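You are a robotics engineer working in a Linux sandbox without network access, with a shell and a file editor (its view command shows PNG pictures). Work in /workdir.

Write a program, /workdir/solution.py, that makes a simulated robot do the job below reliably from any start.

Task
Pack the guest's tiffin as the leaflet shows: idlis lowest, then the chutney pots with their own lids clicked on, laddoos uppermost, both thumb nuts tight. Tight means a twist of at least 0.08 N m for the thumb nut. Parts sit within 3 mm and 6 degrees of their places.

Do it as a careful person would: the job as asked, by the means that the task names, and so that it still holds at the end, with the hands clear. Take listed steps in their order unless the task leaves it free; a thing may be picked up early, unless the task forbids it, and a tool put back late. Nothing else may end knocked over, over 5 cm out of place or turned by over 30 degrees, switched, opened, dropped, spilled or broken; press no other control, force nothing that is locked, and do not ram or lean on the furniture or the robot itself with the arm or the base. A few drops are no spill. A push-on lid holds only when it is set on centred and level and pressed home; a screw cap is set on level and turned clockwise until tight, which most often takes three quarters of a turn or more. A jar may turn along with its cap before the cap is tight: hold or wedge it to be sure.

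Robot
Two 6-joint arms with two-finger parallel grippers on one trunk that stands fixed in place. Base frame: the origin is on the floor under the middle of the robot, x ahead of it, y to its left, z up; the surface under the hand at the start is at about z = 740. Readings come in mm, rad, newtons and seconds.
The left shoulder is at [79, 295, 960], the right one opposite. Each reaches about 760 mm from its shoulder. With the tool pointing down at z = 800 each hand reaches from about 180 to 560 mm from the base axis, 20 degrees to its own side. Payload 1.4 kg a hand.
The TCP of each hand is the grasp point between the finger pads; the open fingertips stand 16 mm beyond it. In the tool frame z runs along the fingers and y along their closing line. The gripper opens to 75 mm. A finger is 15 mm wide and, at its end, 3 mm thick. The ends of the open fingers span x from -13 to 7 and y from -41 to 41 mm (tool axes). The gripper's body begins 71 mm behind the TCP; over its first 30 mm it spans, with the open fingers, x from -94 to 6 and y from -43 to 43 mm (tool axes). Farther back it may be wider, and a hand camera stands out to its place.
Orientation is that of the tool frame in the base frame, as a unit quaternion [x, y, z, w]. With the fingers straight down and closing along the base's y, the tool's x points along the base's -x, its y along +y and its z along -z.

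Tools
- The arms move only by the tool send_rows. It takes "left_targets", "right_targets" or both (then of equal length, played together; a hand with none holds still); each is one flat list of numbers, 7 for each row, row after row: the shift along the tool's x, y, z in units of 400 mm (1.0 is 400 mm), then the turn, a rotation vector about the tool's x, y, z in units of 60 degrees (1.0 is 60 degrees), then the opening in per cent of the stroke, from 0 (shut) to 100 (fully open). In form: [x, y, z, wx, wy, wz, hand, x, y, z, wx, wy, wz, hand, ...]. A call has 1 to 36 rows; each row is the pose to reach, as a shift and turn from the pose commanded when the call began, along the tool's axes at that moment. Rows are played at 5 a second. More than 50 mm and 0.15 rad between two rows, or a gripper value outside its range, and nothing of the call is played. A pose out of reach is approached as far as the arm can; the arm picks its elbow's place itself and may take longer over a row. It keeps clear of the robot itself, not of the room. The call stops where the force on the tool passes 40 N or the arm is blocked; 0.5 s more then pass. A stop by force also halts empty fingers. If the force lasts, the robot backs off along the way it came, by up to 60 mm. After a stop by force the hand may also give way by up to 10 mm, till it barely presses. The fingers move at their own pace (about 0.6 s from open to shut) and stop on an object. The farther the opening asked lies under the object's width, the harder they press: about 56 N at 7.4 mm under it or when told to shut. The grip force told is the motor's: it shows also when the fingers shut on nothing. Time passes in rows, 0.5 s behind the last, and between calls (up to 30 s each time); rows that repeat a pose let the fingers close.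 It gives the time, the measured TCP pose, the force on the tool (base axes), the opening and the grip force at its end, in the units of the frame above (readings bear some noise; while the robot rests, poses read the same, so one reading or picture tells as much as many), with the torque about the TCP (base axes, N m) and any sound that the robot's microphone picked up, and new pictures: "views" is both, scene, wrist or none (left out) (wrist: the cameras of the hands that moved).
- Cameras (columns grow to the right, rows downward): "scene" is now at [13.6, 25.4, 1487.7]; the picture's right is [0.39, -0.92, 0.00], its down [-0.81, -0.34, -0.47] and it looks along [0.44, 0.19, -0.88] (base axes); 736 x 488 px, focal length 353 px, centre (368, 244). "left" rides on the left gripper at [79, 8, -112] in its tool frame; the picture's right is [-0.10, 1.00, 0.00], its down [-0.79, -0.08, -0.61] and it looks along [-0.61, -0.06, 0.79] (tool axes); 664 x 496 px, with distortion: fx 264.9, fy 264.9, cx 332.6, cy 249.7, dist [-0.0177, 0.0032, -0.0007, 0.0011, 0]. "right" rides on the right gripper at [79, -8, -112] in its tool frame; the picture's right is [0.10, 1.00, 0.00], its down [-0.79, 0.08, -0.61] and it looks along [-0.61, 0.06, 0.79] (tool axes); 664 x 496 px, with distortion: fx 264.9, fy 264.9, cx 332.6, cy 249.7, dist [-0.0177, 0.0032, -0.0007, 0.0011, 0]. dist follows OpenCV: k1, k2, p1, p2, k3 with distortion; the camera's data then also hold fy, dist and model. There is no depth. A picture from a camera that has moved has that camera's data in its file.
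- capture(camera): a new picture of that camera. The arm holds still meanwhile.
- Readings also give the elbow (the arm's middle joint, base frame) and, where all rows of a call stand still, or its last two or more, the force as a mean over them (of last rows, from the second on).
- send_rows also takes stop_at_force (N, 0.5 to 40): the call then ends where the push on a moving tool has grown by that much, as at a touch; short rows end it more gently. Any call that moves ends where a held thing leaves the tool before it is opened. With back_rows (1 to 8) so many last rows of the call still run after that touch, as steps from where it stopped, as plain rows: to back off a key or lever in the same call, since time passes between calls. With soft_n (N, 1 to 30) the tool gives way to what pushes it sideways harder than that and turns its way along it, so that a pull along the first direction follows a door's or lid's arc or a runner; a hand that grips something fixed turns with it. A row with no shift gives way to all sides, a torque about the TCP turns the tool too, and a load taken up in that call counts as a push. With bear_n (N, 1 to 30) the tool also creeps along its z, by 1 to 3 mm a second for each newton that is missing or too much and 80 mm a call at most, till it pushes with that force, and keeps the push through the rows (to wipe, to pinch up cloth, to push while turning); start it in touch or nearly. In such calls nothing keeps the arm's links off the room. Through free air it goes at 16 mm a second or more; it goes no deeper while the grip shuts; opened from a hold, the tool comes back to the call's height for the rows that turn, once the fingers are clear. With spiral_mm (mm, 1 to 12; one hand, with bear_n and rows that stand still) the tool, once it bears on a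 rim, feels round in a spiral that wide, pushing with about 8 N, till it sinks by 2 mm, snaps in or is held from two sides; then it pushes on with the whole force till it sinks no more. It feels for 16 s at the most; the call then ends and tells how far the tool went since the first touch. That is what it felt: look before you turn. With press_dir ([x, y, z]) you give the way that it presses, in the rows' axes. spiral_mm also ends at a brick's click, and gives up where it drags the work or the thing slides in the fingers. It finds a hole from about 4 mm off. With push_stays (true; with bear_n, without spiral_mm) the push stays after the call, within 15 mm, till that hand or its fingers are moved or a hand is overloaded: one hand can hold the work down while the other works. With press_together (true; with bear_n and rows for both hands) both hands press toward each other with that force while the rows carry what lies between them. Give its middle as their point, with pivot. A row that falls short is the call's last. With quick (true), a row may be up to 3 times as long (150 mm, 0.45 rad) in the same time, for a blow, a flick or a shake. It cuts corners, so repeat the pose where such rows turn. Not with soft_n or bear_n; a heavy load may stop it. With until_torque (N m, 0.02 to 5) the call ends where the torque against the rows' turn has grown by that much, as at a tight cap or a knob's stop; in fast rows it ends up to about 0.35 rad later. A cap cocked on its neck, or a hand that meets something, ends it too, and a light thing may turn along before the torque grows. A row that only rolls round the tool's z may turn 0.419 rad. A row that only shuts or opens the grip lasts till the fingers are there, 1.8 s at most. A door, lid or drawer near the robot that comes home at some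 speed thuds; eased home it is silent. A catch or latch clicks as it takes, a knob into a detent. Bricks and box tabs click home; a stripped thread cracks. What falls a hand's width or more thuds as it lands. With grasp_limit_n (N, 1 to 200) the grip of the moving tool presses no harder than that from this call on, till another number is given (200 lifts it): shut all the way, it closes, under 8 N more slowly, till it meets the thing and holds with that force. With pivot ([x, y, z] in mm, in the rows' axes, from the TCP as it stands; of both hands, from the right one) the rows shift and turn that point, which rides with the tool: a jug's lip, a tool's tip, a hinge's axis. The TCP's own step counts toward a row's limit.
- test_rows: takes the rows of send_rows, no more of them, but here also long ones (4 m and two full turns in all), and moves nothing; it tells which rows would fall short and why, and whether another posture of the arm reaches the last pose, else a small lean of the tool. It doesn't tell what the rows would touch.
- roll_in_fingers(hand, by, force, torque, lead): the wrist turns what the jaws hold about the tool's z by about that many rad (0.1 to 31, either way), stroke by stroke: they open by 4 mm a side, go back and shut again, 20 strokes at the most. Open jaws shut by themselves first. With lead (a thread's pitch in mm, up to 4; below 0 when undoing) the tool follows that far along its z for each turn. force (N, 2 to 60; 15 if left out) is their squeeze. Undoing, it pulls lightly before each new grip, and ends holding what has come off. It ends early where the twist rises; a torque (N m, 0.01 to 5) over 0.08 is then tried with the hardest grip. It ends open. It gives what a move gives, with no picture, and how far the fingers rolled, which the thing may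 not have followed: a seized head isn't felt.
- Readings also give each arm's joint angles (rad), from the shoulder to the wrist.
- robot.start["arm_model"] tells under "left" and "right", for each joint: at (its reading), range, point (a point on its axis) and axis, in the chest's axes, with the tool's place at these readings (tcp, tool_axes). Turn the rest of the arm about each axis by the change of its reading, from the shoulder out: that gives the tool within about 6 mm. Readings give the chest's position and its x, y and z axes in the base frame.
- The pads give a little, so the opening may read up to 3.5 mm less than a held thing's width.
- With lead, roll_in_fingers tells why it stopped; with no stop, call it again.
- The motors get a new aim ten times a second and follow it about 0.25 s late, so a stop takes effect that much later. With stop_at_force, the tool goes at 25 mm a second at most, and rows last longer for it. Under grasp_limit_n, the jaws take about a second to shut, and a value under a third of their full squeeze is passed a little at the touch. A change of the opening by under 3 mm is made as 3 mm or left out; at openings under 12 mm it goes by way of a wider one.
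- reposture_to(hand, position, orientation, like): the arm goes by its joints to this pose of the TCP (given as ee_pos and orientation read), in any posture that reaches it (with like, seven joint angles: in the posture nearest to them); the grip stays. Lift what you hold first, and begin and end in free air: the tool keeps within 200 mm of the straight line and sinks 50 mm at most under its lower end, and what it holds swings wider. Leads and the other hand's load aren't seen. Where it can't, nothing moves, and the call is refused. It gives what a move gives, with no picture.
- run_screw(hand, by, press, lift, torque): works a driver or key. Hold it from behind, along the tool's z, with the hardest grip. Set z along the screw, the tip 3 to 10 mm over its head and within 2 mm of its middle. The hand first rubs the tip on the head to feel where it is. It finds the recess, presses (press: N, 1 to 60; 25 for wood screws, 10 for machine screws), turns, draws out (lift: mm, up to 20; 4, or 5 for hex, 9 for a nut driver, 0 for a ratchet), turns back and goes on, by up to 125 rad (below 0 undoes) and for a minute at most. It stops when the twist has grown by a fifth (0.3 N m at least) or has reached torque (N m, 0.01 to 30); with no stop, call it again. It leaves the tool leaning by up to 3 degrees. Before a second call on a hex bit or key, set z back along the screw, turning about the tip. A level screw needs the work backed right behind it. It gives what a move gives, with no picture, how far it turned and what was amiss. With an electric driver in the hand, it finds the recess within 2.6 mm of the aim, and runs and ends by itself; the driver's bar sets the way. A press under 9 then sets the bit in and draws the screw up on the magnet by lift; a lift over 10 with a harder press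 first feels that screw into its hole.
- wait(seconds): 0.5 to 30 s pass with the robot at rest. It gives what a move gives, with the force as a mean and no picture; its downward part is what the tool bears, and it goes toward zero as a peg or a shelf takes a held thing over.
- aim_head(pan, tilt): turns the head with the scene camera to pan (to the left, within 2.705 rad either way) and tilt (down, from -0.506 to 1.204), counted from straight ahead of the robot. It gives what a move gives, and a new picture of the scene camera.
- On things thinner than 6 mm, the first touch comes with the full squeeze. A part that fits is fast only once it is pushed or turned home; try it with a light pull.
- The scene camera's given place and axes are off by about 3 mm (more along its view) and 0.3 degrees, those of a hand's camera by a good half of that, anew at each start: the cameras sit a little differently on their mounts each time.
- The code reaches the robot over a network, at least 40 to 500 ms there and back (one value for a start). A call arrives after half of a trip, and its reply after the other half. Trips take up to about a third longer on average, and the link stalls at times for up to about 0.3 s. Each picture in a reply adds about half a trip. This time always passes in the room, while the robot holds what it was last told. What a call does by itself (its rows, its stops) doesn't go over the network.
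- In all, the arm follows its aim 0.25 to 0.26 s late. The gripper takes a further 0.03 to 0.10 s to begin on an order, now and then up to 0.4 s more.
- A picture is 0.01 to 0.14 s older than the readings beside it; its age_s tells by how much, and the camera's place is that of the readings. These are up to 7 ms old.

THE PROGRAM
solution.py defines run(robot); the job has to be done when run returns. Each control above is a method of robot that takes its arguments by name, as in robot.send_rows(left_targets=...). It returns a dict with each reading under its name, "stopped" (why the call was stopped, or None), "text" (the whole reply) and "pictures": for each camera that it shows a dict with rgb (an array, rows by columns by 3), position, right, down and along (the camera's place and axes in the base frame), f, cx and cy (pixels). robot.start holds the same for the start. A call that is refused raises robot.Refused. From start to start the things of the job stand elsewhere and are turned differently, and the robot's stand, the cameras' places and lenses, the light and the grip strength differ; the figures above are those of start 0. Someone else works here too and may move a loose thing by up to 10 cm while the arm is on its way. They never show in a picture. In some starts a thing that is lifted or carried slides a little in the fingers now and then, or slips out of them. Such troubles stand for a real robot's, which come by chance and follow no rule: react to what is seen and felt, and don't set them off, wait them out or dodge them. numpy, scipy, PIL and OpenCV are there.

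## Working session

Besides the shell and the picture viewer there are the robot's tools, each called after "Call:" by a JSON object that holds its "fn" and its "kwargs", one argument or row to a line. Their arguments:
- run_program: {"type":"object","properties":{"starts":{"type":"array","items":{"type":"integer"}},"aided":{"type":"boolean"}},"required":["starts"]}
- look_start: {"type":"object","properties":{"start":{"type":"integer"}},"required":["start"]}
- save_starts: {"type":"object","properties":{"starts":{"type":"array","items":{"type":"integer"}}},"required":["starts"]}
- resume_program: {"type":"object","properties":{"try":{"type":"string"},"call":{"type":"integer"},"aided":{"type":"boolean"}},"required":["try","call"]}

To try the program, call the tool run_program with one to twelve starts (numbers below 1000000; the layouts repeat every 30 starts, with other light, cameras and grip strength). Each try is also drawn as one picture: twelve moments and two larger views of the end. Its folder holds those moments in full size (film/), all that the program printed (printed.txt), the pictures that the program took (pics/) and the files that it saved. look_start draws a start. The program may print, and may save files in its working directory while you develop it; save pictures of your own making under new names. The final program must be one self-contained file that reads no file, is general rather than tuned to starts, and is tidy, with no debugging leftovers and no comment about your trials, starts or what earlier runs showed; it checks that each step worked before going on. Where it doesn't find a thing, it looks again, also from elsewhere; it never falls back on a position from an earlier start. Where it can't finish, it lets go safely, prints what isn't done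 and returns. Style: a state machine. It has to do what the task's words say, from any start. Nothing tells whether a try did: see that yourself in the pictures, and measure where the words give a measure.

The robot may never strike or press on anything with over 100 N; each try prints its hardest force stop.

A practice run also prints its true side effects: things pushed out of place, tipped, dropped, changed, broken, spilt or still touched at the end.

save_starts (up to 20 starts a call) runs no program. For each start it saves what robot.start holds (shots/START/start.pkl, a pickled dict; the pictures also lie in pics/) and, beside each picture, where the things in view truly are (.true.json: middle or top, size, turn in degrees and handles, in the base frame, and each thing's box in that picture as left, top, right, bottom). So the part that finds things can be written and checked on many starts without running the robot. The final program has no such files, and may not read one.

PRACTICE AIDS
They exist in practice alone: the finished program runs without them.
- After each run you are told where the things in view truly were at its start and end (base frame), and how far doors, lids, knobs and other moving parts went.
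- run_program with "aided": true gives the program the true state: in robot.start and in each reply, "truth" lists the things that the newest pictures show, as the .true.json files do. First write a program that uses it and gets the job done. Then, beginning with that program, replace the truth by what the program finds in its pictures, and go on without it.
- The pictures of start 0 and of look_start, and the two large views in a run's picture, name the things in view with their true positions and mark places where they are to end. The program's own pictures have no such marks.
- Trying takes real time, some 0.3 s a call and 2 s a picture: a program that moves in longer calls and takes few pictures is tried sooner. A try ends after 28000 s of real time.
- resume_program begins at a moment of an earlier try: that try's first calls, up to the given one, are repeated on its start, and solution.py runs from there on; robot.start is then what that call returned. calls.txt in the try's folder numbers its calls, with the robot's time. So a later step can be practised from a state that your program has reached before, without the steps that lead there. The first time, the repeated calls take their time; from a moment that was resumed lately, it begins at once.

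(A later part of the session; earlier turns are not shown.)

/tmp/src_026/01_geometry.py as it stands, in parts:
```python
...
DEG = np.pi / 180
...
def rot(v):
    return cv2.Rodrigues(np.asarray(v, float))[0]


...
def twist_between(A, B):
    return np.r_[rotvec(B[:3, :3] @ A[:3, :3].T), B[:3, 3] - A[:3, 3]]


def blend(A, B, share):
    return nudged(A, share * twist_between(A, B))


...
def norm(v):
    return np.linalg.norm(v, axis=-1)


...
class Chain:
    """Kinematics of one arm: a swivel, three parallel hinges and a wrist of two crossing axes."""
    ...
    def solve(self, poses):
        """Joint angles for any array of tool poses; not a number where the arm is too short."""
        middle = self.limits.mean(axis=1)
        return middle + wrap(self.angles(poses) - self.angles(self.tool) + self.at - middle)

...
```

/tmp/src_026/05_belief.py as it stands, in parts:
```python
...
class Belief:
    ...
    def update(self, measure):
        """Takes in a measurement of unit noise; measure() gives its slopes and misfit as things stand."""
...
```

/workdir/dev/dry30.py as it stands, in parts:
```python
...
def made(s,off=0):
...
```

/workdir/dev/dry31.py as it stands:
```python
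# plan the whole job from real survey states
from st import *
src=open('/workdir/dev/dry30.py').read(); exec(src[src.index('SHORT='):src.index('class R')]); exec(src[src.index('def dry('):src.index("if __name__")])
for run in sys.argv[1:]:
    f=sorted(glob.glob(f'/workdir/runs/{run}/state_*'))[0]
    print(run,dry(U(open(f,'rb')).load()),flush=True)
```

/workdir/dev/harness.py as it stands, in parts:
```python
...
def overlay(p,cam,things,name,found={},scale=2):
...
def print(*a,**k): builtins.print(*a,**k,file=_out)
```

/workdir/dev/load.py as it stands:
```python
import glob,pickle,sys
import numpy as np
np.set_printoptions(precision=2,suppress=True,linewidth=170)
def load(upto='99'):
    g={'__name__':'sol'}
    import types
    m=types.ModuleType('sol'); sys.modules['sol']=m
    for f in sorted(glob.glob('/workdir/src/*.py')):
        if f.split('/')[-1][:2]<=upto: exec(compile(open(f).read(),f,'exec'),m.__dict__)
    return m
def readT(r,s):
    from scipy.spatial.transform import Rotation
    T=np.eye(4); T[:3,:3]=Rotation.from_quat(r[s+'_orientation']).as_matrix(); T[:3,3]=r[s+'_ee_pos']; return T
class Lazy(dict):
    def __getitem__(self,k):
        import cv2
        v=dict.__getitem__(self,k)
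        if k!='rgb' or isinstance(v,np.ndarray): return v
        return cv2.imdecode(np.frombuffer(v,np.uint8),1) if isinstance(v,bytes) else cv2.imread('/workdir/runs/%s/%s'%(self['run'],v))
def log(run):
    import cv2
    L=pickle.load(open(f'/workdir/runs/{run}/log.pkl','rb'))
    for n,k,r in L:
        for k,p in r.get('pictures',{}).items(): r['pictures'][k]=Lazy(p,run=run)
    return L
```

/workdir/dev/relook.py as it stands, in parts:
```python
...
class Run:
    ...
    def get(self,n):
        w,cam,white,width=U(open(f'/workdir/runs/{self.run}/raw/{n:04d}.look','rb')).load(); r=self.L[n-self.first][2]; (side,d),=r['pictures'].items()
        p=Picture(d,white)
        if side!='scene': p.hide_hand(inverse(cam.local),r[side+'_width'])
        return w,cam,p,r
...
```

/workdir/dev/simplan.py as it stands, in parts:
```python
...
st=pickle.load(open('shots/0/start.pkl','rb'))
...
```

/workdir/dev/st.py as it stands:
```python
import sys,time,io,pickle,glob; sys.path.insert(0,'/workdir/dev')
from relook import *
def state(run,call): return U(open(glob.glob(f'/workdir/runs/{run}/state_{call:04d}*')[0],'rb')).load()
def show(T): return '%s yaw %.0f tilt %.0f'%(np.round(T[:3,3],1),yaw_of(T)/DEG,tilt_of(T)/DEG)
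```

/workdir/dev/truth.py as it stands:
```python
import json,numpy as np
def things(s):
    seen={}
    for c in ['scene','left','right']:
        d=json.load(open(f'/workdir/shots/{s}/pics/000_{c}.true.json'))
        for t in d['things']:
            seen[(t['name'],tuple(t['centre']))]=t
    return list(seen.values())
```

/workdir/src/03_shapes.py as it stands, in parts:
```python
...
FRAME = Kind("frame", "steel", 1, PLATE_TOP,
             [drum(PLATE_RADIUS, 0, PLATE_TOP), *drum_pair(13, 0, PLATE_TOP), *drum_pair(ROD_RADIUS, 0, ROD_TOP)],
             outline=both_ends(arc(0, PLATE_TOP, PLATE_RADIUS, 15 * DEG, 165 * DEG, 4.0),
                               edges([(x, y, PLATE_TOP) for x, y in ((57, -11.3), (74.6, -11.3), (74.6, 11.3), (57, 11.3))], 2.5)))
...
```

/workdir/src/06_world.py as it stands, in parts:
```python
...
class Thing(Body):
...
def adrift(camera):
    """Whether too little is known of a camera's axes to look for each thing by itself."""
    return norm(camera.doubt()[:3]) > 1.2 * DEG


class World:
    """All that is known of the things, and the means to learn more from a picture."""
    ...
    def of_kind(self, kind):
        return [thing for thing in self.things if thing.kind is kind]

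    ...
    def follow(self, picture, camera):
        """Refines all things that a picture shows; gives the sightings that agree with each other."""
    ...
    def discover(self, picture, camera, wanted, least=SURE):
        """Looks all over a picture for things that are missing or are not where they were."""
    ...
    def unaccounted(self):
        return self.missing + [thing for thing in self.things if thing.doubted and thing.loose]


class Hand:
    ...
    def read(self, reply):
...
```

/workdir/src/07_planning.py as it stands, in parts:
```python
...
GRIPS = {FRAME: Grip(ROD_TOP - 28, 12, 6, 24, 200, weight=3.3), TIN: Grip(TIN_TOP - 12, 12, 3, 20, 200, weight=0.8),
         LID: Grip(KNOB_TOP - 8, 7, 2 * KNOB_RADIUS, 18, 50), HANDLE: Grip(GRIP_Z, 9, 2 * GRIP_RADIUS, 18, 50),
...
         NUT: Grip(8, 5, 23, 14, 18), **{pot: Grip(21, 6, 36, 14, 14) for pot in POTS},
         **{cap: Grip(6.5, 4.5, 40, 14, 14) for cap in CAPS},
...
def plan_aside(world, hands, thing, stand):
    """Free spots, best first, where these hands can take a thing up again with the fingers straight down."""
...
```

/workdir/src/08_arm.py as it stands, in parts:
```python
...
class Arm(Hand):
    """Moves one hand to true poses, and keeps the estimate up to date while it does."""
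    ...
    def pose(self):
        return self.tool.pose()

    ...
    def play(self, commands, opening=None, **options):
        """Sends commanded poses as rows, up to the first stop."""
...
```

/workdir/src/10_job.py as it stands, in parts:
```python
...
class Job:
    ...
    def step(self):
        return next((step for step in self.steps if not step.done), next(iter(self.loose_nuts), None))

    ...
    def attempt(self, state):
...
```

```bash
cd /workdir && cat src/07_planning.py
```

```text
# ------------------------------------------------------------------ planning

LEEWAY = 0.05           # rad that joints keep from their limits
PITCHES = np.array([0, 8, 16, 24, 32, 39, 45, 51]) * DEG
STEEP_VIEW = 32 * DEG   # the pitch up to which the hand's camera sees into the tiffin
HOVER = 45.0            # way of the fingers from the first look to the grasp
ELBOW_ROOM = 30.0       # that the frame keeps from other things
SNUG = 4                # by which the fingers open around a thing inside a tin
ROD_ROOM = 2.0          # more than from other things, as the hand cannot slide off a rod's end
BRUSHING = -1.5         # the least gap at which a finger still gets by
NUT_PLAY = 9            # by which the fingers open between two strokes
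WRIST_OFFSET = 44.0     # of the roll axis from the fingertips
# The robot keeps the corners of the gripper's body and the camera ahead of its stand or above it.
CORNERS = np.array([[x, y, -62, 1] for x in (-94, 6) for y in (-43, 43)] + [[98, 0, -120, 1], [98, 0, -94, 1]], float)
KEEP_AHEAD, KEEP_ABOVE = 164.0, 945.0


@dataclass
class Grip:
    """How a kind of part is taken."""
    height: float       # of the pinch above the part's foot
    depth: float        # of the fingertips below the pinch
    width: float        # of the part between the fingers
    gap: float          # how much wider the fingers come
    force: float
    weight: float = 0.2
    inset: float = 7.0  # of the pinch from the fingers' straight edge
    give: float = 0.0   # how far it may be set down out of level and still settle
    early: float = 0.0  # how far above its place in a tin it is let go
    short: float = 0.0  # and how much nearer the tin's middle, as it rolls outward


GRIPS = {FRAME: Grip(ROD_TOP - 28, 12, 6, 24, 200, weight=3.3), TIN: Grip(TIN_TOP - 12, 12, 3, 20, 200, weight=0.8),
         LID: Grip(KNOB_TOP - 8, 7, 2 * KNOB_RADIUS, 18, 50), HANDLE: Grip(GRIP_Z, 9, 2 * GRIP_RADIUS, 18, 50),
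         IDLI: Grip(10.5, 4.5, 40, 12, 1.5, inset=4.5, give=17 * DEG, early=6, short=1.5),
         LADDOO: Grip(16, 4.5, 32, 12, 1.5, inset=5.5, give=9 * DEG, early=3, short=0.5),
         NUT: Grip(8, 5, 23, 14, 18), **{pot: Grip(21, 6, 36, 14, 14) for pot in POTS},
         **{cap: Grip(6.5, 4.5, 40, 14, 14) for cap in CAPS},
         **{pot: Grip(CAP_SEAT + 6.5, 4.5, 40, 14, 14) for pot in CLOSED.values()}}
# Rings on which a fingertip can bear on a part to draw it along, the surest first.
DRAG_RINGS = {LID: [arc(0, LID_TOP, radius, spacing=8)[:, :3] for radius in (27, 40)],
              HANDLE: [np.array([[x, 0, STRIP_TOP] for x in (-52, 52)])],
              **{cap: [arc(0, cap.height, 1)[:, :3]] for cap in CAPS}}


def pinch_point(grip, pitch):
    """The point between the fingers at which they hold a part."""
    inset = grip.inset * (1 - 0.35 * pitch)
    return np.array([FINGER_X - inset, 0, FINGER_END - (grip.depth - inset * np.sin(pitch)) / np.cos(pitch)])


def grasps(kind):
    """Tool poses in a part's axes, by family; those of a family differ only by the part's symmetry."""
    grip = GRIPS[kind]
    if kind is TIN:
        holds = [((TIN_RADIUS - 2) * heading(a), a + side * 90 * DEG)
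                 for a in np.arange(60, 121, 10) * DEG for side in (1, -1)]
    elif kind is FRAME:
        holds = [(ROD_X * heading(0), side * a) for a in np.arange(70, 111, 20) * DEG for side in (1, -1)]
    else:
        holds = [(np.zeros(3), yaw) for yaw in (np.arange(0, 180, 15) * DEG if kind is LID else [0.0])]
    families = []
    for (point, yaw), pitch, roll in itertools.product(holds, PITCHES, (0, 20, -20, 35, -35) if kind is HANDLE else [0]):
        R = rot([roll * DEG, 0, 0]) @ tool_axes(yaw, pitch)
        families.append(symmetries(kind) @ pose(R, point + grip.height * UP - R @ pinch_point(grip, pitch_of(R))))
    return np.array(families)


def symmetries(kind):
    step = 180 if kind.skin is None else 5 if kind.food else 10
    return np.array([pose(rot_z(a), np.zeros(3)) for a in np.arange(0, 360, step) * DEG])


def pinch_of(kind, grasp):
    """The point of a part (its own axes) at which a grasp pinches it."""
    return carry(grasp, pinch_point(GRIPS[kind], pitch_of(grasp)))


def pitch_of(tool):
    return np.arccos(np.clip(-tool[..., 2, 2], -1, 1))


class Clutter:
    """All that a hand has to stay clear of."""

    FAR = 25.0

    def __init__(self, world, without=()):
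        self.room = world.room
        drums = []
        for thing in world.things:
            if thing not in without and not thing.held:
                nudge = 1.5 if thing.kind.food and not thing.loose else 0.0     # which does packed food no harm
                for x, bore, radius, low, high, rounding in thing.kind.drums:
                    foot = carry(thing.pose(), [x, 0, 0])
                    drums.append([*foot[:2], bore, radius - nudge, foot[2] + low, foot[2] + high, rounding])
        self.drums = np.array(drums).reshape(-1, 7)
        self.rods = np.array([[x, y, z] for x, y, _, radius, low, high, _ in drums if radius == ROD_RADIUS
                              for z in np.arange(high - ROD_RADIUS, low, -4)])

    def gap(self, points, table=TABLE_Z):
        """The least distance from these points to anything."""
        least = min(self.FAR, points[:, 2].min() - table, self.room.gaps(points).min())
        points = points[points[:, 2] < self.drums[:, 5].max(initial=0) + self.FAR]
        if not len(points):
            return least
        low, high = points.min(axis=0) - self.FAR, points.max(axis=0) + self.FAR
        reach = self.drums[:, 3:4]
        near = np.all((self.drums[:, :2] + reach > low[:2]) & (self.drums[:, :2] - reach < high[:2]), axis=1)
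        for x, y, bore, radius, foot, top, rounding in self.drums[near & (self.drums[:, 5] > low[2])]:
            px, py, pz = points[points[:, 2] < top + least].T
            if len(px):
                r = np.hypot(px - x, py - y)
                side = np.maximum(r - radius, bore - r) + rounding
                up = np.maximum(pz - top, foot - pz) + rounding
                outside = np.hypot(np.maximum(side, 0), np.maximum(up, 0))
                least = min(least, (outside + np.minimum(np.maximum(side, up), 0)).min() - rounding)
        return least

    def gap_at(self, tool, shape, table=TABLE_Z, enough=-np.inf):
        """The same for an arm at a pose.  The rods are so thin that they could pass between its points."""
        gap = shape.distances(tool, self.rods).min() - ROD_RADIUS - ROD_ROOM if len(self.rods) else self.FAR
        return gap if gap < enough else min(gap, self.gap(carry(tool, shape.points), table))

    def gap_along(self, poses, shape, table=TABLE_Z, enough=-np.inf):
        least = self.FAR
        for T in poses:
            least = min(least, self.gap_at(T, shape, table, enough))
            if least < enough:
                break
        return least


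def straight(start, end, spacing):
    twist = twist_between(start, end)
    count = int(max(norm(twist[3:]), 100 * norm(twist[:3])) / spacing) + 1
    return np.array([nudged(start, twist * k / count) for k in range(count + 1)])


def strain(hand, poses):
    """The cost of working near the arm's limits at these poses; endless beyond them."""
    leeway = hand.chain.leeway(hand.linkage.postures(poses)).min(axis=(0, 1))
    x, _, z, _ = np.moveaxis(poses @ CORNERS.T, -2, 0)
    room = np.minimum(np.maximum(x - KEEP_AHEAD, z - KEEP_ABOVE), 4 * (z - TABLE_Z - 7)).min(axis=(0, -1))
    cost = 3 * np.clip(1 - leeway / 0.25, 0, 1) ** 2 + 15 * np.clip(1 - room / 32, 0, 1) ** 2
    return np.where((leeway > LEEWAY) & (room > 0), cost, np.inf)


def crowding(gap):
    """The cost of passing something at this distance."""
    return np.inf if gap < BRUSHING else 12 * np.exp(-gap / 2.5)


def cheapest(costs, extra):
    """The least of costs[i] + extra(i) with its index; extra is dear to work out and never negative."""
    best = (np.inf, None)
    for i in np.argsort(costs):
        if costs[i] >= best[0] - 0.2:
            break
        best = min(best, (costs[i] + extra(i), i), key=lambda pair: pair[0])
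    return best


def hover_over(tools, loose):
    """Where the fingers start their way in: along themselves, but straight down into the tiffin."""
    hovers = tools.copy()
    hovers[..., :3, 3] += 10 * UP - HOVER * (tools[..., :3, 2] if loose else -UP)
    return hovers


def best_pick(hand, clutter, thing, tools):
    """Of these tool poses, the best to come in to and to lift a thing from: cost and index."""
    grip, hovers = GRIPS[thing.kind], hover_over(tools, thing.loose)
    shape, tops = Shape(hand, grip.width + (grip.gap if thing.loose else SNUG)), hovers.copy()
    if not thing.loose:
        tops[:, 2, 3] = tools[:, 2, 3] + rise_over(clutter, thing.pose())
    costs = strain(hand, np.array([tools, tops]))
    for other, failed in thing.failed_grasps:
        if other is hand:
            costs += 6 * (np.abs(tools[:, :3] - failed[:3]) / [0.3, 0.3, 0.3, 15] < 1).all(axis=(1, 2))
    return cheapest(costs, lambda i: crowding(clutter.gap_along(straight(tools[i], hovers[i], 20), shape, TABLE_Z - 8, BRUSHING)))


def best_place(hand, clutter, kind, tools, rise, extra=0.0):
    """Of these tool poses, the best to come straight down to from `rise` above: cost and index."""
    tops = tools.copy()
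    tops[:, 2, 3] += rise
    shape = Shape(hand, GRIPS[kind].width + SNUG)
    return cheapest(strain(hand, np.array([tools, tops])) + extra,
                    lambda i: crowding(clutter.gap_at(tools[i], shape, TABLE_Z - 8, BRUSHING)))


def rise_over(clutter, place):
    """How far over its place a part must be to be clear of all around it."""
    near = norm(clutter.drums[:, :2] - place[:2, 3]) - clutter.drums[:, 3] < 100
    return max(clutter.drums[near, 5].max(initial=TABLE_Z) + 14 - place[2, 3], 30.0)


def leanings(kind):
    """Turns about the closing line by which a part may be set down out of level."""
    leans = np.arange(-16, 17, 4) * DEG
    return leans[np.abs(leans) <= GRIPS[kind].give]


def leaned(tools, lean, foot):
    """Tool poses turned along the closing line about a part's foot (tool axes), on which it will rock back."""
    R = rot([0, -lean, 0])
    return tools @ pose(R, foot - R @ foot)


def plan_place(hand, clutter, kind, place, in_hand):
    """Cost and the part's pose for letting it go at `place` as it sits in the hand."""
    packing = place[2, 3] > TRAY_Z + 0.5
    level = shifted(place, packing * GRIPS[kind].early * UP) @ symmetries(kind) @ inverse(in_hand)
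    tools = np.concatenate([leaned(level, lean, in_hand[:3, 3]) for lean in leanings(kind)])
    extra = np.repeat(np.abs(leanings(kind)) / (5 * DEG), len(level))
    extra += packing * np.maximum(pitch_of(tools) - STEEP_VIEW, 0) / (2 * DEG)
    cost, index = best_place(hand, clutter, kind, tools, rise_over(clutter, place), extra)
    return cost, None if index is None else tools[index] @ in_hand


class Transfer:
    """How one hand can best bring one of some like things to a place."""

    def __init__(self, hand, world, things, place):
        kind, before, after = things[0].kind, Clutter(world), Clutter(world, without=things)
        families = grasps(kind)
        self.hand, self.slants = hand, pitch_of(families[:, 0]) / (20 * DEG) + 18 * np.abs(families[:, 0, 2, 1])
        self.placing = functools.cache(lambda i: plan_place(hand, after, kind, place, inverse(families[i][0]))[0])
        picks = {}

        def both_ends_cost(i):
            picks[i] = min(((*best_pick(hand, before, thing, thing.pose() @ families[i]), thing) for thing in things),
                           key=lambda pick: pick[0])
            return picks[i][0] + self.placing(i) if np.isfinite(picks[i][0]) else np.inf

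        self.cost, best = cheapest(self.slants, both_ends_cost)
        self.thing = self.grasp = None      # the grasp is the tool's pose in the thing's axes
        if np.isfinite(self.cost):
            self.thing, self.grasp = picks[best][2], families[best][picks[best][1]]

    def ideal_cost(self):
        """The cost if the thing lay where this hand could take it as it likes."""
        return cheapest(self.slants, self.placing)[0]


def lifted(hand, T, height):
    """T raised to a height, and drawn toward the shoulder as far as the arm's reach demands."""
    inward = np.r_[hand.chain.base[:2] - T[:2, 3], 0]
    poses = np.array([shifted(T, max(height - T[2, 3], 0) * UP + share * inward) for share in np.arange(0, 0.6, 0.02)])
    reached = np.isfinite(strain(hand, poses[None]))
    return poses[np.argmax(reached)] if reached.any() else None


def swing(hand, start, end, spacing=12.0):
    """The tool's way between two poses when all joints turn evenly."""
    first, last = hand.chain.solve(np.array([start, end]))
    count = int(max(norm(end[:3, 3] - start[:3, 3]), 150 * np.abs(last - first).max()) / spacing) + 1
    return np.array([start] + [hand.chain.forward(first + (last - first) * k / count) for k in range(1, count)] + [end])


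def plan_route(hand, clutter, start, goal, shape):
    """Legs from start to goal, as low as they are clear; None if there is no way."""
    ends = min(clutter.gap_at(T, shape) for T in (start, goal))
    best, best_gap = None, 3.0
    for height in (0, 830, 870, 910, 935, 955, 985, 1020, 1060):
        stops = [start, lifted(hand, start, height), lifted(hand, goal, height), goal]
        if any(stop is None for stop in stops) or np.isnan(hand.chain.solve(np.array(stops))).any():
            continue
        legs = [straight(*stops[:2], 12.0), swing(hand, *stops[1:3]), straight(*stops[2:], 12.0)]
        upright = min(clutter.gap_along(leg[1:-1], shape) for leg in legs[::2])
        gap = min(clutter.gap_along(legs[1], shape, enough=best_gap), upright + max(8, 18 - ends))
        if gap > best_gap and upright > min(ends, 3.0) - 3.0:
            best, best_gap = legs, gap
        if best_gap >= 17:
            break
    return best


def plan_view_of(hand, clutter, point, tried):
    """A pose from which the hand's camera looks steeply down on a point, unlike those already tried."""
    poses, costs = [], []
    for yaw, pitch, way in itertools.product(np.arange(0, 360, 20) * DEG, PITCHES[:4], (170, 210, 250, 290, 330)):
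        R, slant = tool_axes(yaw, pitch), pitch + 12 * DEG
        eye = point + way * (np.cos(slant) * UP - np.sin(slant) * heading(yaw))
        poses.append(pose(R, eye - R @ hand.camera.local[:3, 3]))
        costs.append(pitch / (10 * DEG) + way / 80 + norm(twist_between(hand.pose(), poses[-1])[:3])
                     + sum(5.0 for view in tried if view[:3, 1] @ R[:, 1] > 0.6))
    cost, index = cheapest(costs + strain(hand, np.array([poses])), lambda i: crowding(clutter.gap_at(poses[i], hand.shape()) - 10))
    return poses[index] if np.isfinite(cost) else None


def astride(yaw, pitch):
    """The tool's pose for turning a nut whose foot is at the origin."""
    R, grip = tool_axes(yaw, pitch), GRIPS[NUT]
    return pose(R, grip.height * UP - R @ pinch_point(grip, pitch))


def plan_stroke(hand, clutter, seat):
    """The longest clockwise row of such poses by which a hand can turn a nut down to its seat."""
    shape, strokes = Shape(hand, GRIPS[NUT].width + NUT_PLAY), [[]]
    for pitch in PITCHES[:4]:
        tools = [astride(yaw, pitch) for yaw in np.arange(360, 0, -10) * DEG]
        placed = np.array([[shifted(tool, seat + height * UP) for tool in tools] for height in (0, 25)])
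        clear = [cost < 2.5 and clutter.gap_at(tool, shape) > 2.5 for tool, cost in zip(placed[0], strain(hand, placed))]
        strokes += [[tool for tool, _ in run] for free, run in itertools.groupby(zip(2 * tools, 2 * clear), lambda pair: pair[1]) if free]
    return max(strokes, key=len)


def table_spots(xs, ys, yaws, floors=(TABLE_Z,)):
    return np.array([pose(rot_z(yaw), at) for *at, yaw in itertools.product(xs, ys, floors, yaws)])


def spot_gaps(world, thing, spots):
    """For each spot, how far a thing set down there lies within the bare table, and from each other thing."""
    rim = thing.kind.bulk[thing.kind.bulk[:, 2] == 0]
    points = rim @ spots[:, :3, :3].transpose(0, 2, 1) + spots[:, None, :3, 3]
    gaps = {}
    for other in world.things:
        if other is not thing and not other.held:
            gaps[other] = np.min([norm(spots[:, :2, 3] + x * spots[:, :2, 0] - carry(other.pose(), [at, 0, 0])[:2]) - radius - reach
                                  for x, _, radius, *_ in thing.kind.drums for at, _, reach, *_ in other.kind.drums], axis=0)
    return world.room.free(points).min(axis=1), gaps


def remoteness(hands, spots):
    """The cost of working at these spots with all of these hands."""
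    way = np.max([norm(spots[:, :2, 3] - hand.chain.base[:2]) for hand in hands], axis=0)
    return np.maximum(way - 400, 0) / 12 + np.maximum(310 - spots[:, 0, 3], 0) / 8


def plan_drag(hand, world, thing):
    """Cost, tool pose (in the thing's axes) and new spot for drawing a flat thing toward the middle."""
    placed, clutter, best = thing.pose(), Clutter(world, [thing]), (np.inf, None, None)
    toward = np.r_[400, hand.chain.base[1] / 2] - placed[:2, 3]
    spots = np.array([shifted(placed, way * heading(np.arctan2(*toward[::-1]) + turn * DEG))
                      for way in (70, 40) for turn in (0, 25, -25, 50, -50)])
    free, gaps = spot_gaps(world, thing, spots)
    for spot in spots[np.min([free, *gaps.values()], axis=0) > 8][:1]:
        shift = spot[:3, 3] - placed[:3, 3]
        for rank, ring in enumerate(DRAG_RINGS.get(thing.kind, [])):
            touch = max(carry(placed, ring), key=lambda point: point @ shift)
            rolls = np.array([rot_z(roll * DEG) for roll in (0, 45, -45, 90, -90)])
            tools = np.array([pose(R, touch + 3 * np.sin(pitch) * UP - R @ SHUT_TIP) for yaw in np.arange(0, 360, 15) * DEG
                              for pitch in PITCHES[2:] for R in tool_axes(yaw, pitch) @ rolls])
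            ways = np.array([[shifted(tool, by) for tool in tools] for by in (0 * UP, 35 * UP, shift)])
            cost, index = cheapest(strain(hand, ways) + pitch_of(tools) / (20 * DEG), lambda i: crowding(min(
                clutter.gap_along(ways[:, i], Shape(hand, 0), TABLE_Z - 4), Clutter(world).gap_at(tools[i], Shape(hand, 0), 0) + 6)))
            if cost + 3 * rank < best[0]:
                best = cost + 3 * rank, inverse(placed) @ tools[index], spot
    return best


def plan_backdrop(hand, world, over):
    """A pose near `over` at which the hand's camera has the load against the bare table."""
    tools = np.array([shifted(over, way * heading(a * DEG)) for way in (110, 150) for a in range(0, 360, 20)])
    ends = tools @ hand.load.local @ np.array([[x, 0, 0, 1] for x in (-ROD_X, 0, ROD_X)]).T
    eyes = (tools @ hand.camera.local)[:, :, 3:]
    clutter = Clutter(world)

    def covered(i):
        rays = (ends[i] - eyes[i])[:3].T
        behind = [ends[i, :3].T + rays * share * (TABLE_Z + 15 - ends[i, 2, :, None]) / rays[:, 2:] for share in (0.3, 0.6, 1.0)]
        return 0.3 * (clutter.FAR - clutter.gap(np.vstack(behind), 0)) + crowding(clutter.gap_at(tools[i], hand.shape()) - 8)

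    cost, index = cheapest(strain(hand, tools[None]), covered)
    return tools[index] if np.isfinite(cost) else None


# Between the rods and the wall of the lowest tin there is but one way for the hand to each idli's place (frame's axes).
TIGHT_WAYS = np.array([[pose(tool_axes(yaw * DEG, -8 * DEG), IDLI_RING * heading(angle * DEG) + z * UP) for z in (30, 200)]
                       for angle, yaw in ((210, 45), (330, 135), (90, 270))])


def plan_stand(world, hands, frame):
    """Where the frame is to stand so that both hands reach all of it, and the things in the way there."""
    spots = np.concatenate([frame.pose() @ symmetries(FRAME),
                            table_spots(range(270, 460, 10), range(-120, 180, 10), np.arange(0, 360, 15) * DEG)])
    free, gaps = spot_gaps(world, frame, spots)
    cost = remoteness(hands, spots) + 1e3 * (free < 6)
    for x in (ROD_X + WRIST_OFFSET, -ROD_X - WRIST_OFFSET):
        cost += 3 * np.min([remoteness([hand], spots @ pose(np.eye(3), [x, 0, 0])) for hand in hands], axis=0)
    for way in TIGHT_WAYS:
        cost += np.min([np.full(len(spots), 30), *(strain(hand, spots @ way[:, None]) + 2 * (hand.side == "left") for hand in hands)], axis=0)
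    cost[2:] += 2
    for other, gap in gaps.items():
        fixed = other.kind.food or other.kind is TIN
        cost += np.where(gap < ELBOW_ROOM, 1e3 if fixed else 5.0, 3 * np.clip((65 - gap) / (65 - ELBOW_ROOM), 0, 1) ** 2)
    best = np.argmin(cost)
    return spots[best], [other for other, gap in gaps.items() if gap[best] < ELBOW_ROOM]


def plan_aside(world, hands, thing, stand):
    """Free spots, best first, where these hands can take a thing up again with the fingers straight down."""
    yaws = np.arange(0, 180, 45 if thing.kind.skin is None else 180) * DEG
    spots = table_spots(range(250, 560, 15), range(-420, 430, 15), yaws, {TABLE_Z, thing.kind.floor})
    free, gaps = spot_gaps(world, thing, spots)
    gap = np.min([*gaps.values(), norm(spots[:, :2, 3] - stand[:2, 3]) - FRAME.radius - thing.kind.radius - 25], axis=0)
    cost = remoteness(hands, spots) + 1e3 * (free < 10) + 1e3 * (gap < 20) + np.maximum(55 - gap, 0) / 6
    cost += 10 * (spots[:, 2, 3] != thing.kind.floor)
    return [spots[i] for i in np.argsort(cost)[:40:8] if cost[i] < 1e3]
```

```bash
cd /workdir && export OMP_NUM_THREADS=1 && cat > dev/chk1.py <<'E'
from st import *
def relook(run,n):
    w,cam,p,r=Run(run).get(n)
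    for t in w.things+w.missing:
        if not hasattr(t,'turns'): t.turns=0.0
    t0=time.time(); f=w.follow(p,cam)
    if not adrift(cam): f.update(w.discover(p,cam,w.unaccounted()))
    fr=w.of_kind(FRAME)
    print(run,n,'found',len(f),[(t.kind.name,round(s.support,2),round(s.ends,2)) for t,s in f.items() if t.kind.skin is None],'doubted',[t.kind.name for t in w.things if t.doubted],'missing',[t.kind.name for t in w.missing],'frame',show(fr[0].pose()) if fr else None,'%.1fs'%(time.time()-t0))
    return w,cam,p,f
if __name__=='__main__':
    run=sys.argv[1]
    for n in sys.argv[2:]: relook(run,int(n))
E
cd dev; python3 chk1.py 026_start40 411 416; python3 chk1.py 026_start49 50 62; ls ../runs/026_start37/raw/*.look | awk -F/ '{print $NF}' | tr '\n' ' ' | tail -c 200
```

```text
026_start40 411 found 4 [] doubted [] missing [] frame [319.2 -60.2 740.1] yaw 90 tilt 0 0.3s
026_start40 416 found 4 [] doubted ['idli'] missing [] frame [319.1 -60.1 740.1] yaw 90 tilt 0 0.2s
026_start49 50 found 4 [('tin', np.float64(0.96), np.float64(0.96)), ('tin', np.float64(0.97), np.float64(0.96))] doubted [] missing [] frame [314.4 -40.5 740. ] yaw 90 tilt 0 0.2s
026_start49 62 found 8 [('frame', np.float64(1.0), 0.5), ('tin', np.float64(0.96), np.float64(1.0))] doubted ['green pot', 'handle'] missing [] frame [314.6 -40.5 740. ] yaw 90 tilt 0 0.9s
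0561.look 0564.look 0566.look 0572.look 0574.look 0576.look 0580.look 0582.look 0584.look 0586.look 0588.look 0592.look 0596.look 0601.look 0607.look 0610.look 0614.look 0617.look 0622.look 0629.look 
```

```bash
cd /workdir/dev && export OMP_NUM_THREADS=1 && python3 - <<'E'
import re
s=open('dry30.py').read()
print('CLOSED' in s)
E
grep -n "CLOSED" -r ../src | head; (time python3 dry31.py 026_start52) 2>&1 | tail -5
```

```text
False
../src/07_planning.py:39:         **{pot: Grip(CAP_SEAT + 6.5, 4.5, 40, 14, 14) for pot in CLOSED.values()}}
../src/06_world.py:177:        pot.kind, pot.local = CLOSED[pot.kind], shifted(pot.local, cap.local[:3, 3] * [1, 1, 0])
../src/03_shapes.py:129:CLOSED = {pot: Kind("closed " + pot.name, cap.colour, 1, CAP_SEAT + cap.face,
026_start52 *n:l0/1 *gc:l0/2 *rc:r0/1 F:r16/1@320,-40,90 T:l16/2 T:l16/2 T:l16/2 *L:l24/10 *L:r24/10 L:r0/8 *H:r20/9 H:r8/1 n:l8/2 n:r0/1 s16 s16 29s

real	0m29.979s
user	0m29.666s
sys	0m0.371s
```

```bash
cd /workdir/dev && export OMP_NUM_THREADS=1 && cat > /tmp/t1.py <<'E'
import sys; sys.path.insert(0,'/workdir/dev')
from chk1 import *
for run,n in (('026_start40',416),('026_start49',62)):
    w,cam,p,r=Run(run).get(n)
    print('before',[t.kind.name for t in w.things if t.doubted])
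    for t in w.things: t.doubted=False
    f=w.follow(p,cam); print('after',[(t.kind.name,show(t.pose()),round(t.exposed,2)) for t in w.things if t.doubted])
    cv2.imwrite('/tmp/o_%d.png'%n,overlay(p,cam,w.things,f,scale=1)[:,:,::-1])
cv2.imwrite('/tmp/m.png',np.hstack([cv2.imread('/tmp/o_416.png'),cv2.imread('/tmp/o_62.png')]))
E
python3 /tmp/t1.py; ls ../runs/026_start37/raw/04[0-3]*.look
```

```text
before ['idli']
after []
before ['green pot', 'handle']
after []
../runs/026_start37/raw/0400.look
../runs/026_start37/raw/0402.look
../runs/026_start37/raw/0404.look
../runs/026_start37/raw/0406.look
../runs/026_start37/raw/0411.look
../runs/026_start37/raw/0414.look
../runs/026_start37/raw/0416.look
../runs/026_start37/raw/0423.look
../runs/026_start37/raw/0425.look
../runs/026_start37/raw/0427.look
../runs/026_start37/raw/0431.look
../runs/026_start37/raw/0434.look
../runs/026_start37/raw/0439.look
```

View /tmp/m.png

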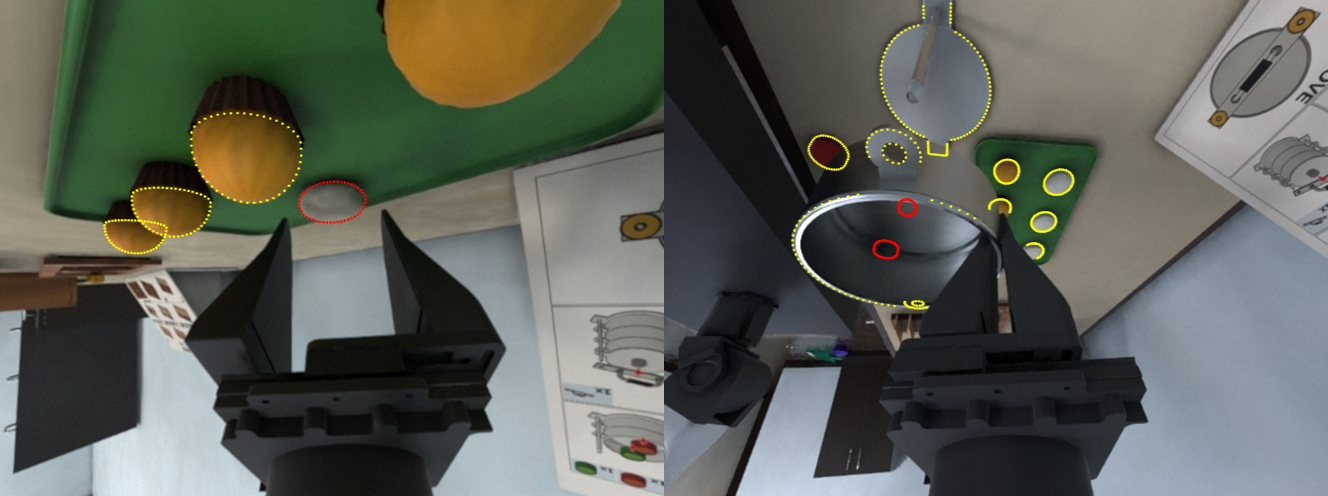

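```bash
cd /workdir/dev && export OMP_NUM_THREADS=1 && python3 chk1.py 026_start37 406 411 414 416 423 425 427 431 434 | sed 's/np.float64//g'; grep -n "Setback\|#41[0-9]\|#42[0-9]\|#43[0-9]" ../runs/026_start37/out.txt | head -40
```

```text
026_start37 406 found 1 [] doubted [] missing [] frame [369.6 -19.3 740.4] yaw 75 tilt 0 0.0s
026_start37 411 found 1 [] doubted [] missing [] frame [369.3 -19.5 740.4] yaw 75 tilt 0 0.0s
026_start37 414 found 2 [] doubted [] missing [] frame [369.2 -19.3 740.4] yaw 75 tilt 0 0.1s
026_start37 416 found 1 [] doubted [] missing [] frame [362.8 -20.4 740.4] yaw 88 tilt 0 0.1s
026_start37 423 found 3 [] doubted [] missing [] frame [367.3 -17.6 740.4] yaw 87 tilt 0 0.1s
026_start37 425 found 11 [('tin', (0.79), 0.5), ('frame', (0.94), (0.9))] doubted [] missing [] frame [369.4 -19.1 740.3] yaw 75 tilt 0 0.7s
026_start37 427 found 10 [('lid', (0.89), (0.84))] doubted [] missing [] frame [368.8 -18.6 740.3] yaw 75 tilt 0 0.5s
026_start37 431 found 10 [('lid', (0.86), (0.83))] doubted [] missing [] frame [368.8 -19.  740.3] yaw 75 tilt 0 0.6s
026_start37 434 found 10 [('lid', (0.91), (0.88))] doubted [] missing [] frame [368.9 -18.3 740.3] yaw 75 tilt 0 0.5s
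252:Setback: the nut does not go onto its rod
260:  #411 look 1 thumb nut 1.00/1.00 [367.7 316.4 740. ] yaw -0.0 tilt 0.0
261:#411 == choose step 6 thumb nut
263:#411 == fetch step 6 thumb nut
264:    #412 fingers 37.0 -> 38.2  F 0.1
265:  #414 look 7 thumb nut 1.00/1.00 [368.4 315.9 740.1] yaw -0.0 tilt 0.0
266:  #416 look 2 thumb nut 1.00/1.00 [368.3 315.9 740.1] yaw -0.0 tilt 0.0
269:    #420 fingers 0.0 -> 23.1  F 15.2
270:  #423 look 6 thumb nut 1.00/0.50 [364.1 316.1 754.2] yaw 0.0 tilt 0.4 inhand [ 0.  -0.6 -0.   0.6 -0.  -0.3]
271:#423 == put_in step 6 thumb nut
272:  #425 look 12 thumb nut 1.00/0.52 [374.3  49.3 946.8] yaw -43.9 tilt 1.4 inhand [ 0.4 -0.9 -0.   0.7  0.  -0.5]
273:  #427 look 12 thumb nut 1.00/0.52 [373.8  46.  911.2] yaw -44.1 tilt 1.1 inhand [ 0.1 -0.3  0.   0.3  0.1 -0.4]
275:  #431 look 12 thumb nut 1.00/0.52 [372.9  45.3 909.7] yaw -44.3 tilt 0.5 inhand [ 0.1 -0.2  0.   0.1  0.  -0.2]
277:  #434 look 13 thumb nut 1.00/0.52 [373.9  45.1 909.6] yaw -44.5 tilt 0.4 inhand [ 0.  -0.1 -0.   0.1  0.  -0.2]
279:  #439 look 14 thumb nut 1.00/0.52 [383.9  42.3 907.6] yaw -55.7 tilt 1.2 inhand [ 0.1 -0.2 -0.  -0.1 -0.1 -0.1]
337:Setback: the nut does not go onto its rod
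358:Setback: the right hand was stopped: stopped in row 5 (right hand): the held thing left the tool; the commanded pose is now the measured one
409:Setback: the fingers missed the nut
```

```bash
cd /workdir/dev && export OMP_NUM_THREADS=1 && (python3 dry31.py 026_start50 026_start44 & python3 dry31.py 026_start49 026_start40; wait)
```

```text
026_start50 *gp:l24/2 F:l8/1@320,-30,90 T:l16/2 T:l16/2 T:l16/2 DRAG-L *L:l45/11 L:l0/9 H:l8/1 n:l0/1 n:l16/2 s17 s16 24s
026_start49 F:l0/0@310,-40,90 T:l16/2 T:l16/2 T:l16/2 *L:l16/10 *L:r32/10 L:r0/8 *H:r25/15 H:r0/1 n:l0/1 n:r0/1 s20 s13 27s
026_start44 *n:l32/3 F:l8/1@340,-40,75 T:l16/2 T:l16/2 T:l16/2 DRAG-L *L:l45/11 L:l16/9 H:l16/1 n:l16/2 n:l24/2 s14 s18 23s
026_start40 *gp:l0/1 *rp:r0/1 F:l8/1@320,-60,90 T:l16/2 i:r16/9 *i:l32/3 i:l0/8 *i:r24/2 i:r0/2 T:l16/2 T:l16/2 d:r0/3 d:l32/5 d:l32/5 d:r32/6 *L:l45/13 *L:r39/10 L:r0/8 H:l16/1 n:r8/2 n:r0/1 s20 s16 109s
```

```bash
cd /workdir/dev && export OMP_NUM_THREADS=1 && sed -n 1,184p ../src/01_geometry.py | grep -n "class Chain" -A 42 | head -70; cat load.py
```

```text
114:class Chain:
115-    """Kinematics of one arm: a swivel, three parallel hinges and a wrist of two crossing axes."""
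116-
117-    MOVING = [0, 1, 3, 4, 5, 6]
118-
119-    def __init__(self, start, side):
120-        model = start["arm_model"][side]
121-        chest = pose(np.array(start["chest axes"], float).T, start["chest position"])
122-        self.at = np.array(model["at"])[self.MOVING]
123-        self.limits = np.array(model["range"])[self.MOVING]
124-        self.points = carry(chest, np.array(model["point"])[self.MOVING])
125-        axes = np.array(model["axis"])[self.MOVING] @ chest[:3, :3].T
126-        self.axes = axes / norm(axes)[:, None]
127-        R = Rotation.from_matrix(np.array(model["tool_axes"]).T).as_matrix()
128-        self.tool = chest @ pose(R, model["tcp"])
129-        self.base = self.points[0]
130-        self.wrist = self.points[5] + self.axes[5] * (self.axes[5] @ (self.points[4] - self.points[5]))
131-
132-    def frames(self, q):
133-        """The tool's pose, and a point on each joint's axis with its direction."""
134-        R, p = np.eye(3), np.zeros(3)
135-        points, axes = np.empty((6, 3)), np.empty((6, 3))
136-        for j, turn in enumerate(q - self.at):
137-            points[j], axes[j] = R @ self.points[j] + p, R @ self.axes[j]
138-            R = R @ rot(self.axes[j] * turn)
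139-            p = points[j] - R @ self.points[j]
140-        return pose(R, p) @ self.tool, points, axes
141-
142-    def forward(self, q):
143-        return self.frames(q)[0]
144-
145-    def angles(self, poses):
146-        """Swivel, shoulder, elbow, pitch, sweep and roll for tool poses, counted from arbitrary zeros."""
147-        moved = poses @ inverse(self.tool)
148-        R = moved[..., :3, :3]
149-        wrist = R @ self.wrist + moved[..., :3, 3] - self.base
150-        spindle, mark = R @ self.axes[5], R @ self.axes[4]
151-        swivel = np.arctan2(wrist[..., 1], wrist[..., 0])
152-        out = np.stack([np.cos(swivel), np.sin(swivel), 0 * swivel], axis=-1)
153-        across = np.cross(UP, out)
154-        sweep = np.cross(across, spindle)
155-        sweep /= norm(sweep)[..., None] + 1e-9
156-
import glob,pickle,sys
import numpy as np
np.set_printoptions(precision=2,suppress=True,linewidth=170)
def load(upto='99'):
    g={'__name__':'sol'}
    import types
    m=types.ModuleType('sol'); sys.modules['sol']=m
    for f in sorted(glob.glob('/workdir/src/*.py')):
        if f.split('/')[-1][:2]<=upto: exec(compile(open(f).read(),f,'exec'),m.__dict__)
    return m
def readT(r,s):
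    from scipy.spatial.transform import Rotation
    T=np.eye(4); T[:3,:3]=Rotation.from_quat(r[s+'_orientation']).as_matrix(); T[:3,3]=r[s+'_ee_pos']; return T
class Lazy(dict):
    def __getitem__(self,k):
        import cv2
        v=dict.__getitem__(self,k)
        if k!='rgb' or isinstance(v,np.ndarray): return v
        return cv2.imdecode(np.frombuffer(v,np.uint8),1) if isinstance(v,bytes) else cv2.imread('/workdir/runs/%s/%s'%(self['run'],v))
def log(run):
    import cv2
    L=pickle.load(open(f'/workdir/runs/{run}/log.pkl','rb'))
    for n,k,r in L:
        for k,p in r.get('pictures',{}).items(): r['pictures'][k]=Lazy(p,run=run)
    return L
```

```bash
cd /workdir/dev && export OMP_NUM_THREADS=1 && cat > smoke.py <<'E'
# whole state machine on an ideal robot without pictures: catches crashes and planning dead ends
import sys,traceback,os
from dry30 import *
class Fake:
    class Refused(Exception): pass
    def __init__(s,job): s.job=job; s.clock=0; s.T={a.side:a.chain.tool for a in job.arms}; s.w={a.side:75. for a in job.arms}; s.n=0
    def send_rows(s,**k):
        side='left' if 'left_targets' in k else 'right'; arm=[a for a in s.job.arms if a.side==side][0]
        rows=np.array(k[side+'_targets']).reshape(-1,7); assert len(rows)<=36; o=s.T[side]; last=o; stopped=None; s.n+=1
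        for r in rows:
            T=o@pose(rot(r[3:6]*60*DEG),r[:3]*400); t=twist_between(last,T); assert norm(t[3:])<50 and norm(t[:3])<0.15,(t,); last=T
            if np.isnan(arm.chain.solve(T)).any(): print('OUT OF REACH',T[:3,3]); break
            s.T[side]=T
        s.clock+=0.2*len(rows)+0.5+0.4
        if 'until_torque' in k and s.job.step.thing.turns>6.1: s.T[side]=blend(o,last,0.1); stopped='the torque grew by the amount asked'
        w=rows[-1,6]*.75
        if w<1:
            th=arm.load or (s.job.move.thing if s.job.move else s.job.step.thing); w=GRIPS[th.kind].width if s.state!='drag' else 0
        s.w[side]=w; T=s.T[side]; q=np.zeros(7); q[Chain.MOVING]=arm.chain.solve(T)
        return {'stopped':stopped,'text':'heard: snap',side+'_orientation':Rotation.from_matrix(T[:3,:3]).as_quat(),side+'_ee_pos':T[:3,3],side+'_width':w,side+'_joint angles':q}
def look(self,least=0):
    self.play([self.command]); return {t:None for t in self.world.things}
Arm.look=look
_join=World.join
for s in sys.argv[1:]:
    job=made(int(s)); r=Fake(job); job.robot=r
    for a in job.arms: a.robot=r
    state=job.choose; o=[]; t0=time.time()
    while state:
        r.state=state.__name__; st=job.step
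        def traced(state=state):
            try: return state()
            except Setback: raise
            except Exception: traceback.print_exc(); raise
        if r.state not in('choose','check','fetch'): print(r.state,st and st.kind.name,'%.0f'%r.clock,end='; ',flush=True)
        if r.state=='search': break
        state=job.attempt(traced)
    print('\nstart',s,'clock %.0f calls %d cpu %.0f'%(r.clock,r.n,time.time()-t0))
E
(timeout 550 python3 smoke.py 2 > /tmp/s2.txt 2>&1 & timeout 550 python3 smoke.py 5 > /tmp/s5.txt 2>&1; wait); tail -c 1800 /tmp/s2.txt; tail -c 1800 /tmp/s5.txt
```

```text
set_aside frame 27; set_aside frame 71; put_in frame 111; put_in tin 157; Setback: the tin does not sit right
put_in tin 220; Setback: the tin does not sit right
put_in tin 282; put_in idli 344; put_in idli 402; put_in idli 467; put_in tin 532; Setback: the tin does not sit right
put_in tin 595; put_in green pot 647; set_aside red pot 701; put_in red pot 747; put_in green pot lid 800; search red pot lid 839; 
start 2 clock 839 calls 415 cpu 68
set_aside frame 24; put_in frame 65; put_in tin 107; Setback: the tin does not sit right
put_in tin 175; Setback: the tin does not sit right
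put_in tin 237; put_in idli 303; put_in idli 358; put_in idli 412; put_in tin 480; Setback: the tin does not sit right
put_in tin 547; Setback: the tin does not sit right
put_in tin 606; put_in green pot 670; put_in red pot 731; put_in green pot lid 787; put_in red pot lid 848; Setback: no clear way for the left hand
recover tin 889; Setback: neither hand can take the tin
recover tin 895; search tin 906; 
start 5 clock 906 calls 456 cpu 73
```

```bash
cd /workdir/dev && export OMP_NUM_THREADS=1 && python3 - <<'E'
s=open('smoke.py').read()
s=s.replace("_join=World.join\n","""_put=Thing.put_on
def put_on(self,base):
    _put(self,base)
    if base is not None and self.kind.skin is None: self.local=self.local.copy(); self.local[2,3]=job.step.place[2,3]
Thing.put_on=put_on
def complete(job):
    w=job.world
    for th in list(w.missing):
        th.local=pose(np.eye(3),[0,0,th.kind.floor]); th.local=plan_aside(w,job.arms[1:],th,pose(np.eye(3),[330,-40,740]))[0]; w.missing.remove(th); w.things.append(th); print('added',th.kind.name)
""").replace("r=Fake(job);","complete(job); r=Fake(job);")
open('smoke.py','w').write(s)
E
cat > /tmp/t2.py <<'E'
import sys; sys.path.insert(0,'/workdir/dev')
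from dry30 import *
job=made(5); print([(t.kind.name,t.pose()[:3,3].round()) for t in job.world.things if t.kind.skin is None],[t.kind.name for t in job.world.missing]); print([(t['name'],t['centre']) for t in things(5) if 'tin' in t['name']])
E
python3 /tmp/t2.py; (timeout 550 python3 smoke.py 2 > /tmp/s2.txt 2>&1 & timeout 550 python3 smoke.py 5 > /tmp/s5.txt 2>&1; wait); tail -c 1800 /tmp/s2.txt; tail -c 1800 /tmp/s5.txt
```

```text
[('frame', array([468.,  86., 740.])), ('tin', array([253., 259., 740.])), ('tin', array([381., 566., 740.])), ('tin', array([504., 273., 740.])), ('lid', array([580., 494., 740.])), ('handle', array([269., 102., 740.]))] []
[('tiffin tin', [253.0, 259.0, 763.0]), ('tiffin tin', [381.0, 566.0, 763.0]), ('tiffin tin', [504.0, 273.0, 763.0])]
added red pot lid
set_aside frame 27; set_aside frame 71; put_in frame 111; put_in tin 157; put_in idli 216; put_in idli 275; put_in idli 340; put_in tin 404; put_in green pot 463; set_aside red pot 517; put_in red pot 560; put_in green pot lid 616; set_aside red pot lid 675; put_in red pot lid 715; put_in tin 771; put_in laddoo 824; put_in laddoo 872; put_in laddoo 917; put_in laddoo 965; set_aside lid 1021; set_aside lid 1059; put_in lid 1101; put_in handle 1151; put_in thumb nut 1204; set_aside thumb nut 1255; put_in thumb nut 1295; tighten thumb nut 1320; tighten thumb nut 1590; tighten thumb nut 1873; finish None 1919; 
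start 2 clock 1924 calls 876 cpu 127
set_aside frame 24; put_in frame 65; put_in tin 107; put_in idli 175; put_in idli 229; put_in idli 283; put_in tin 351; put_in green pot 423; put_in red pot 484; put_in green pot lid 540; put_in red pot lid 601; Setback: no clear way for the left hand
recover tin 642; Setback: neither hand can take the tin
recover tin 648; search tin 659; 
start 5 clock 659 calls 320 cpu 58
```

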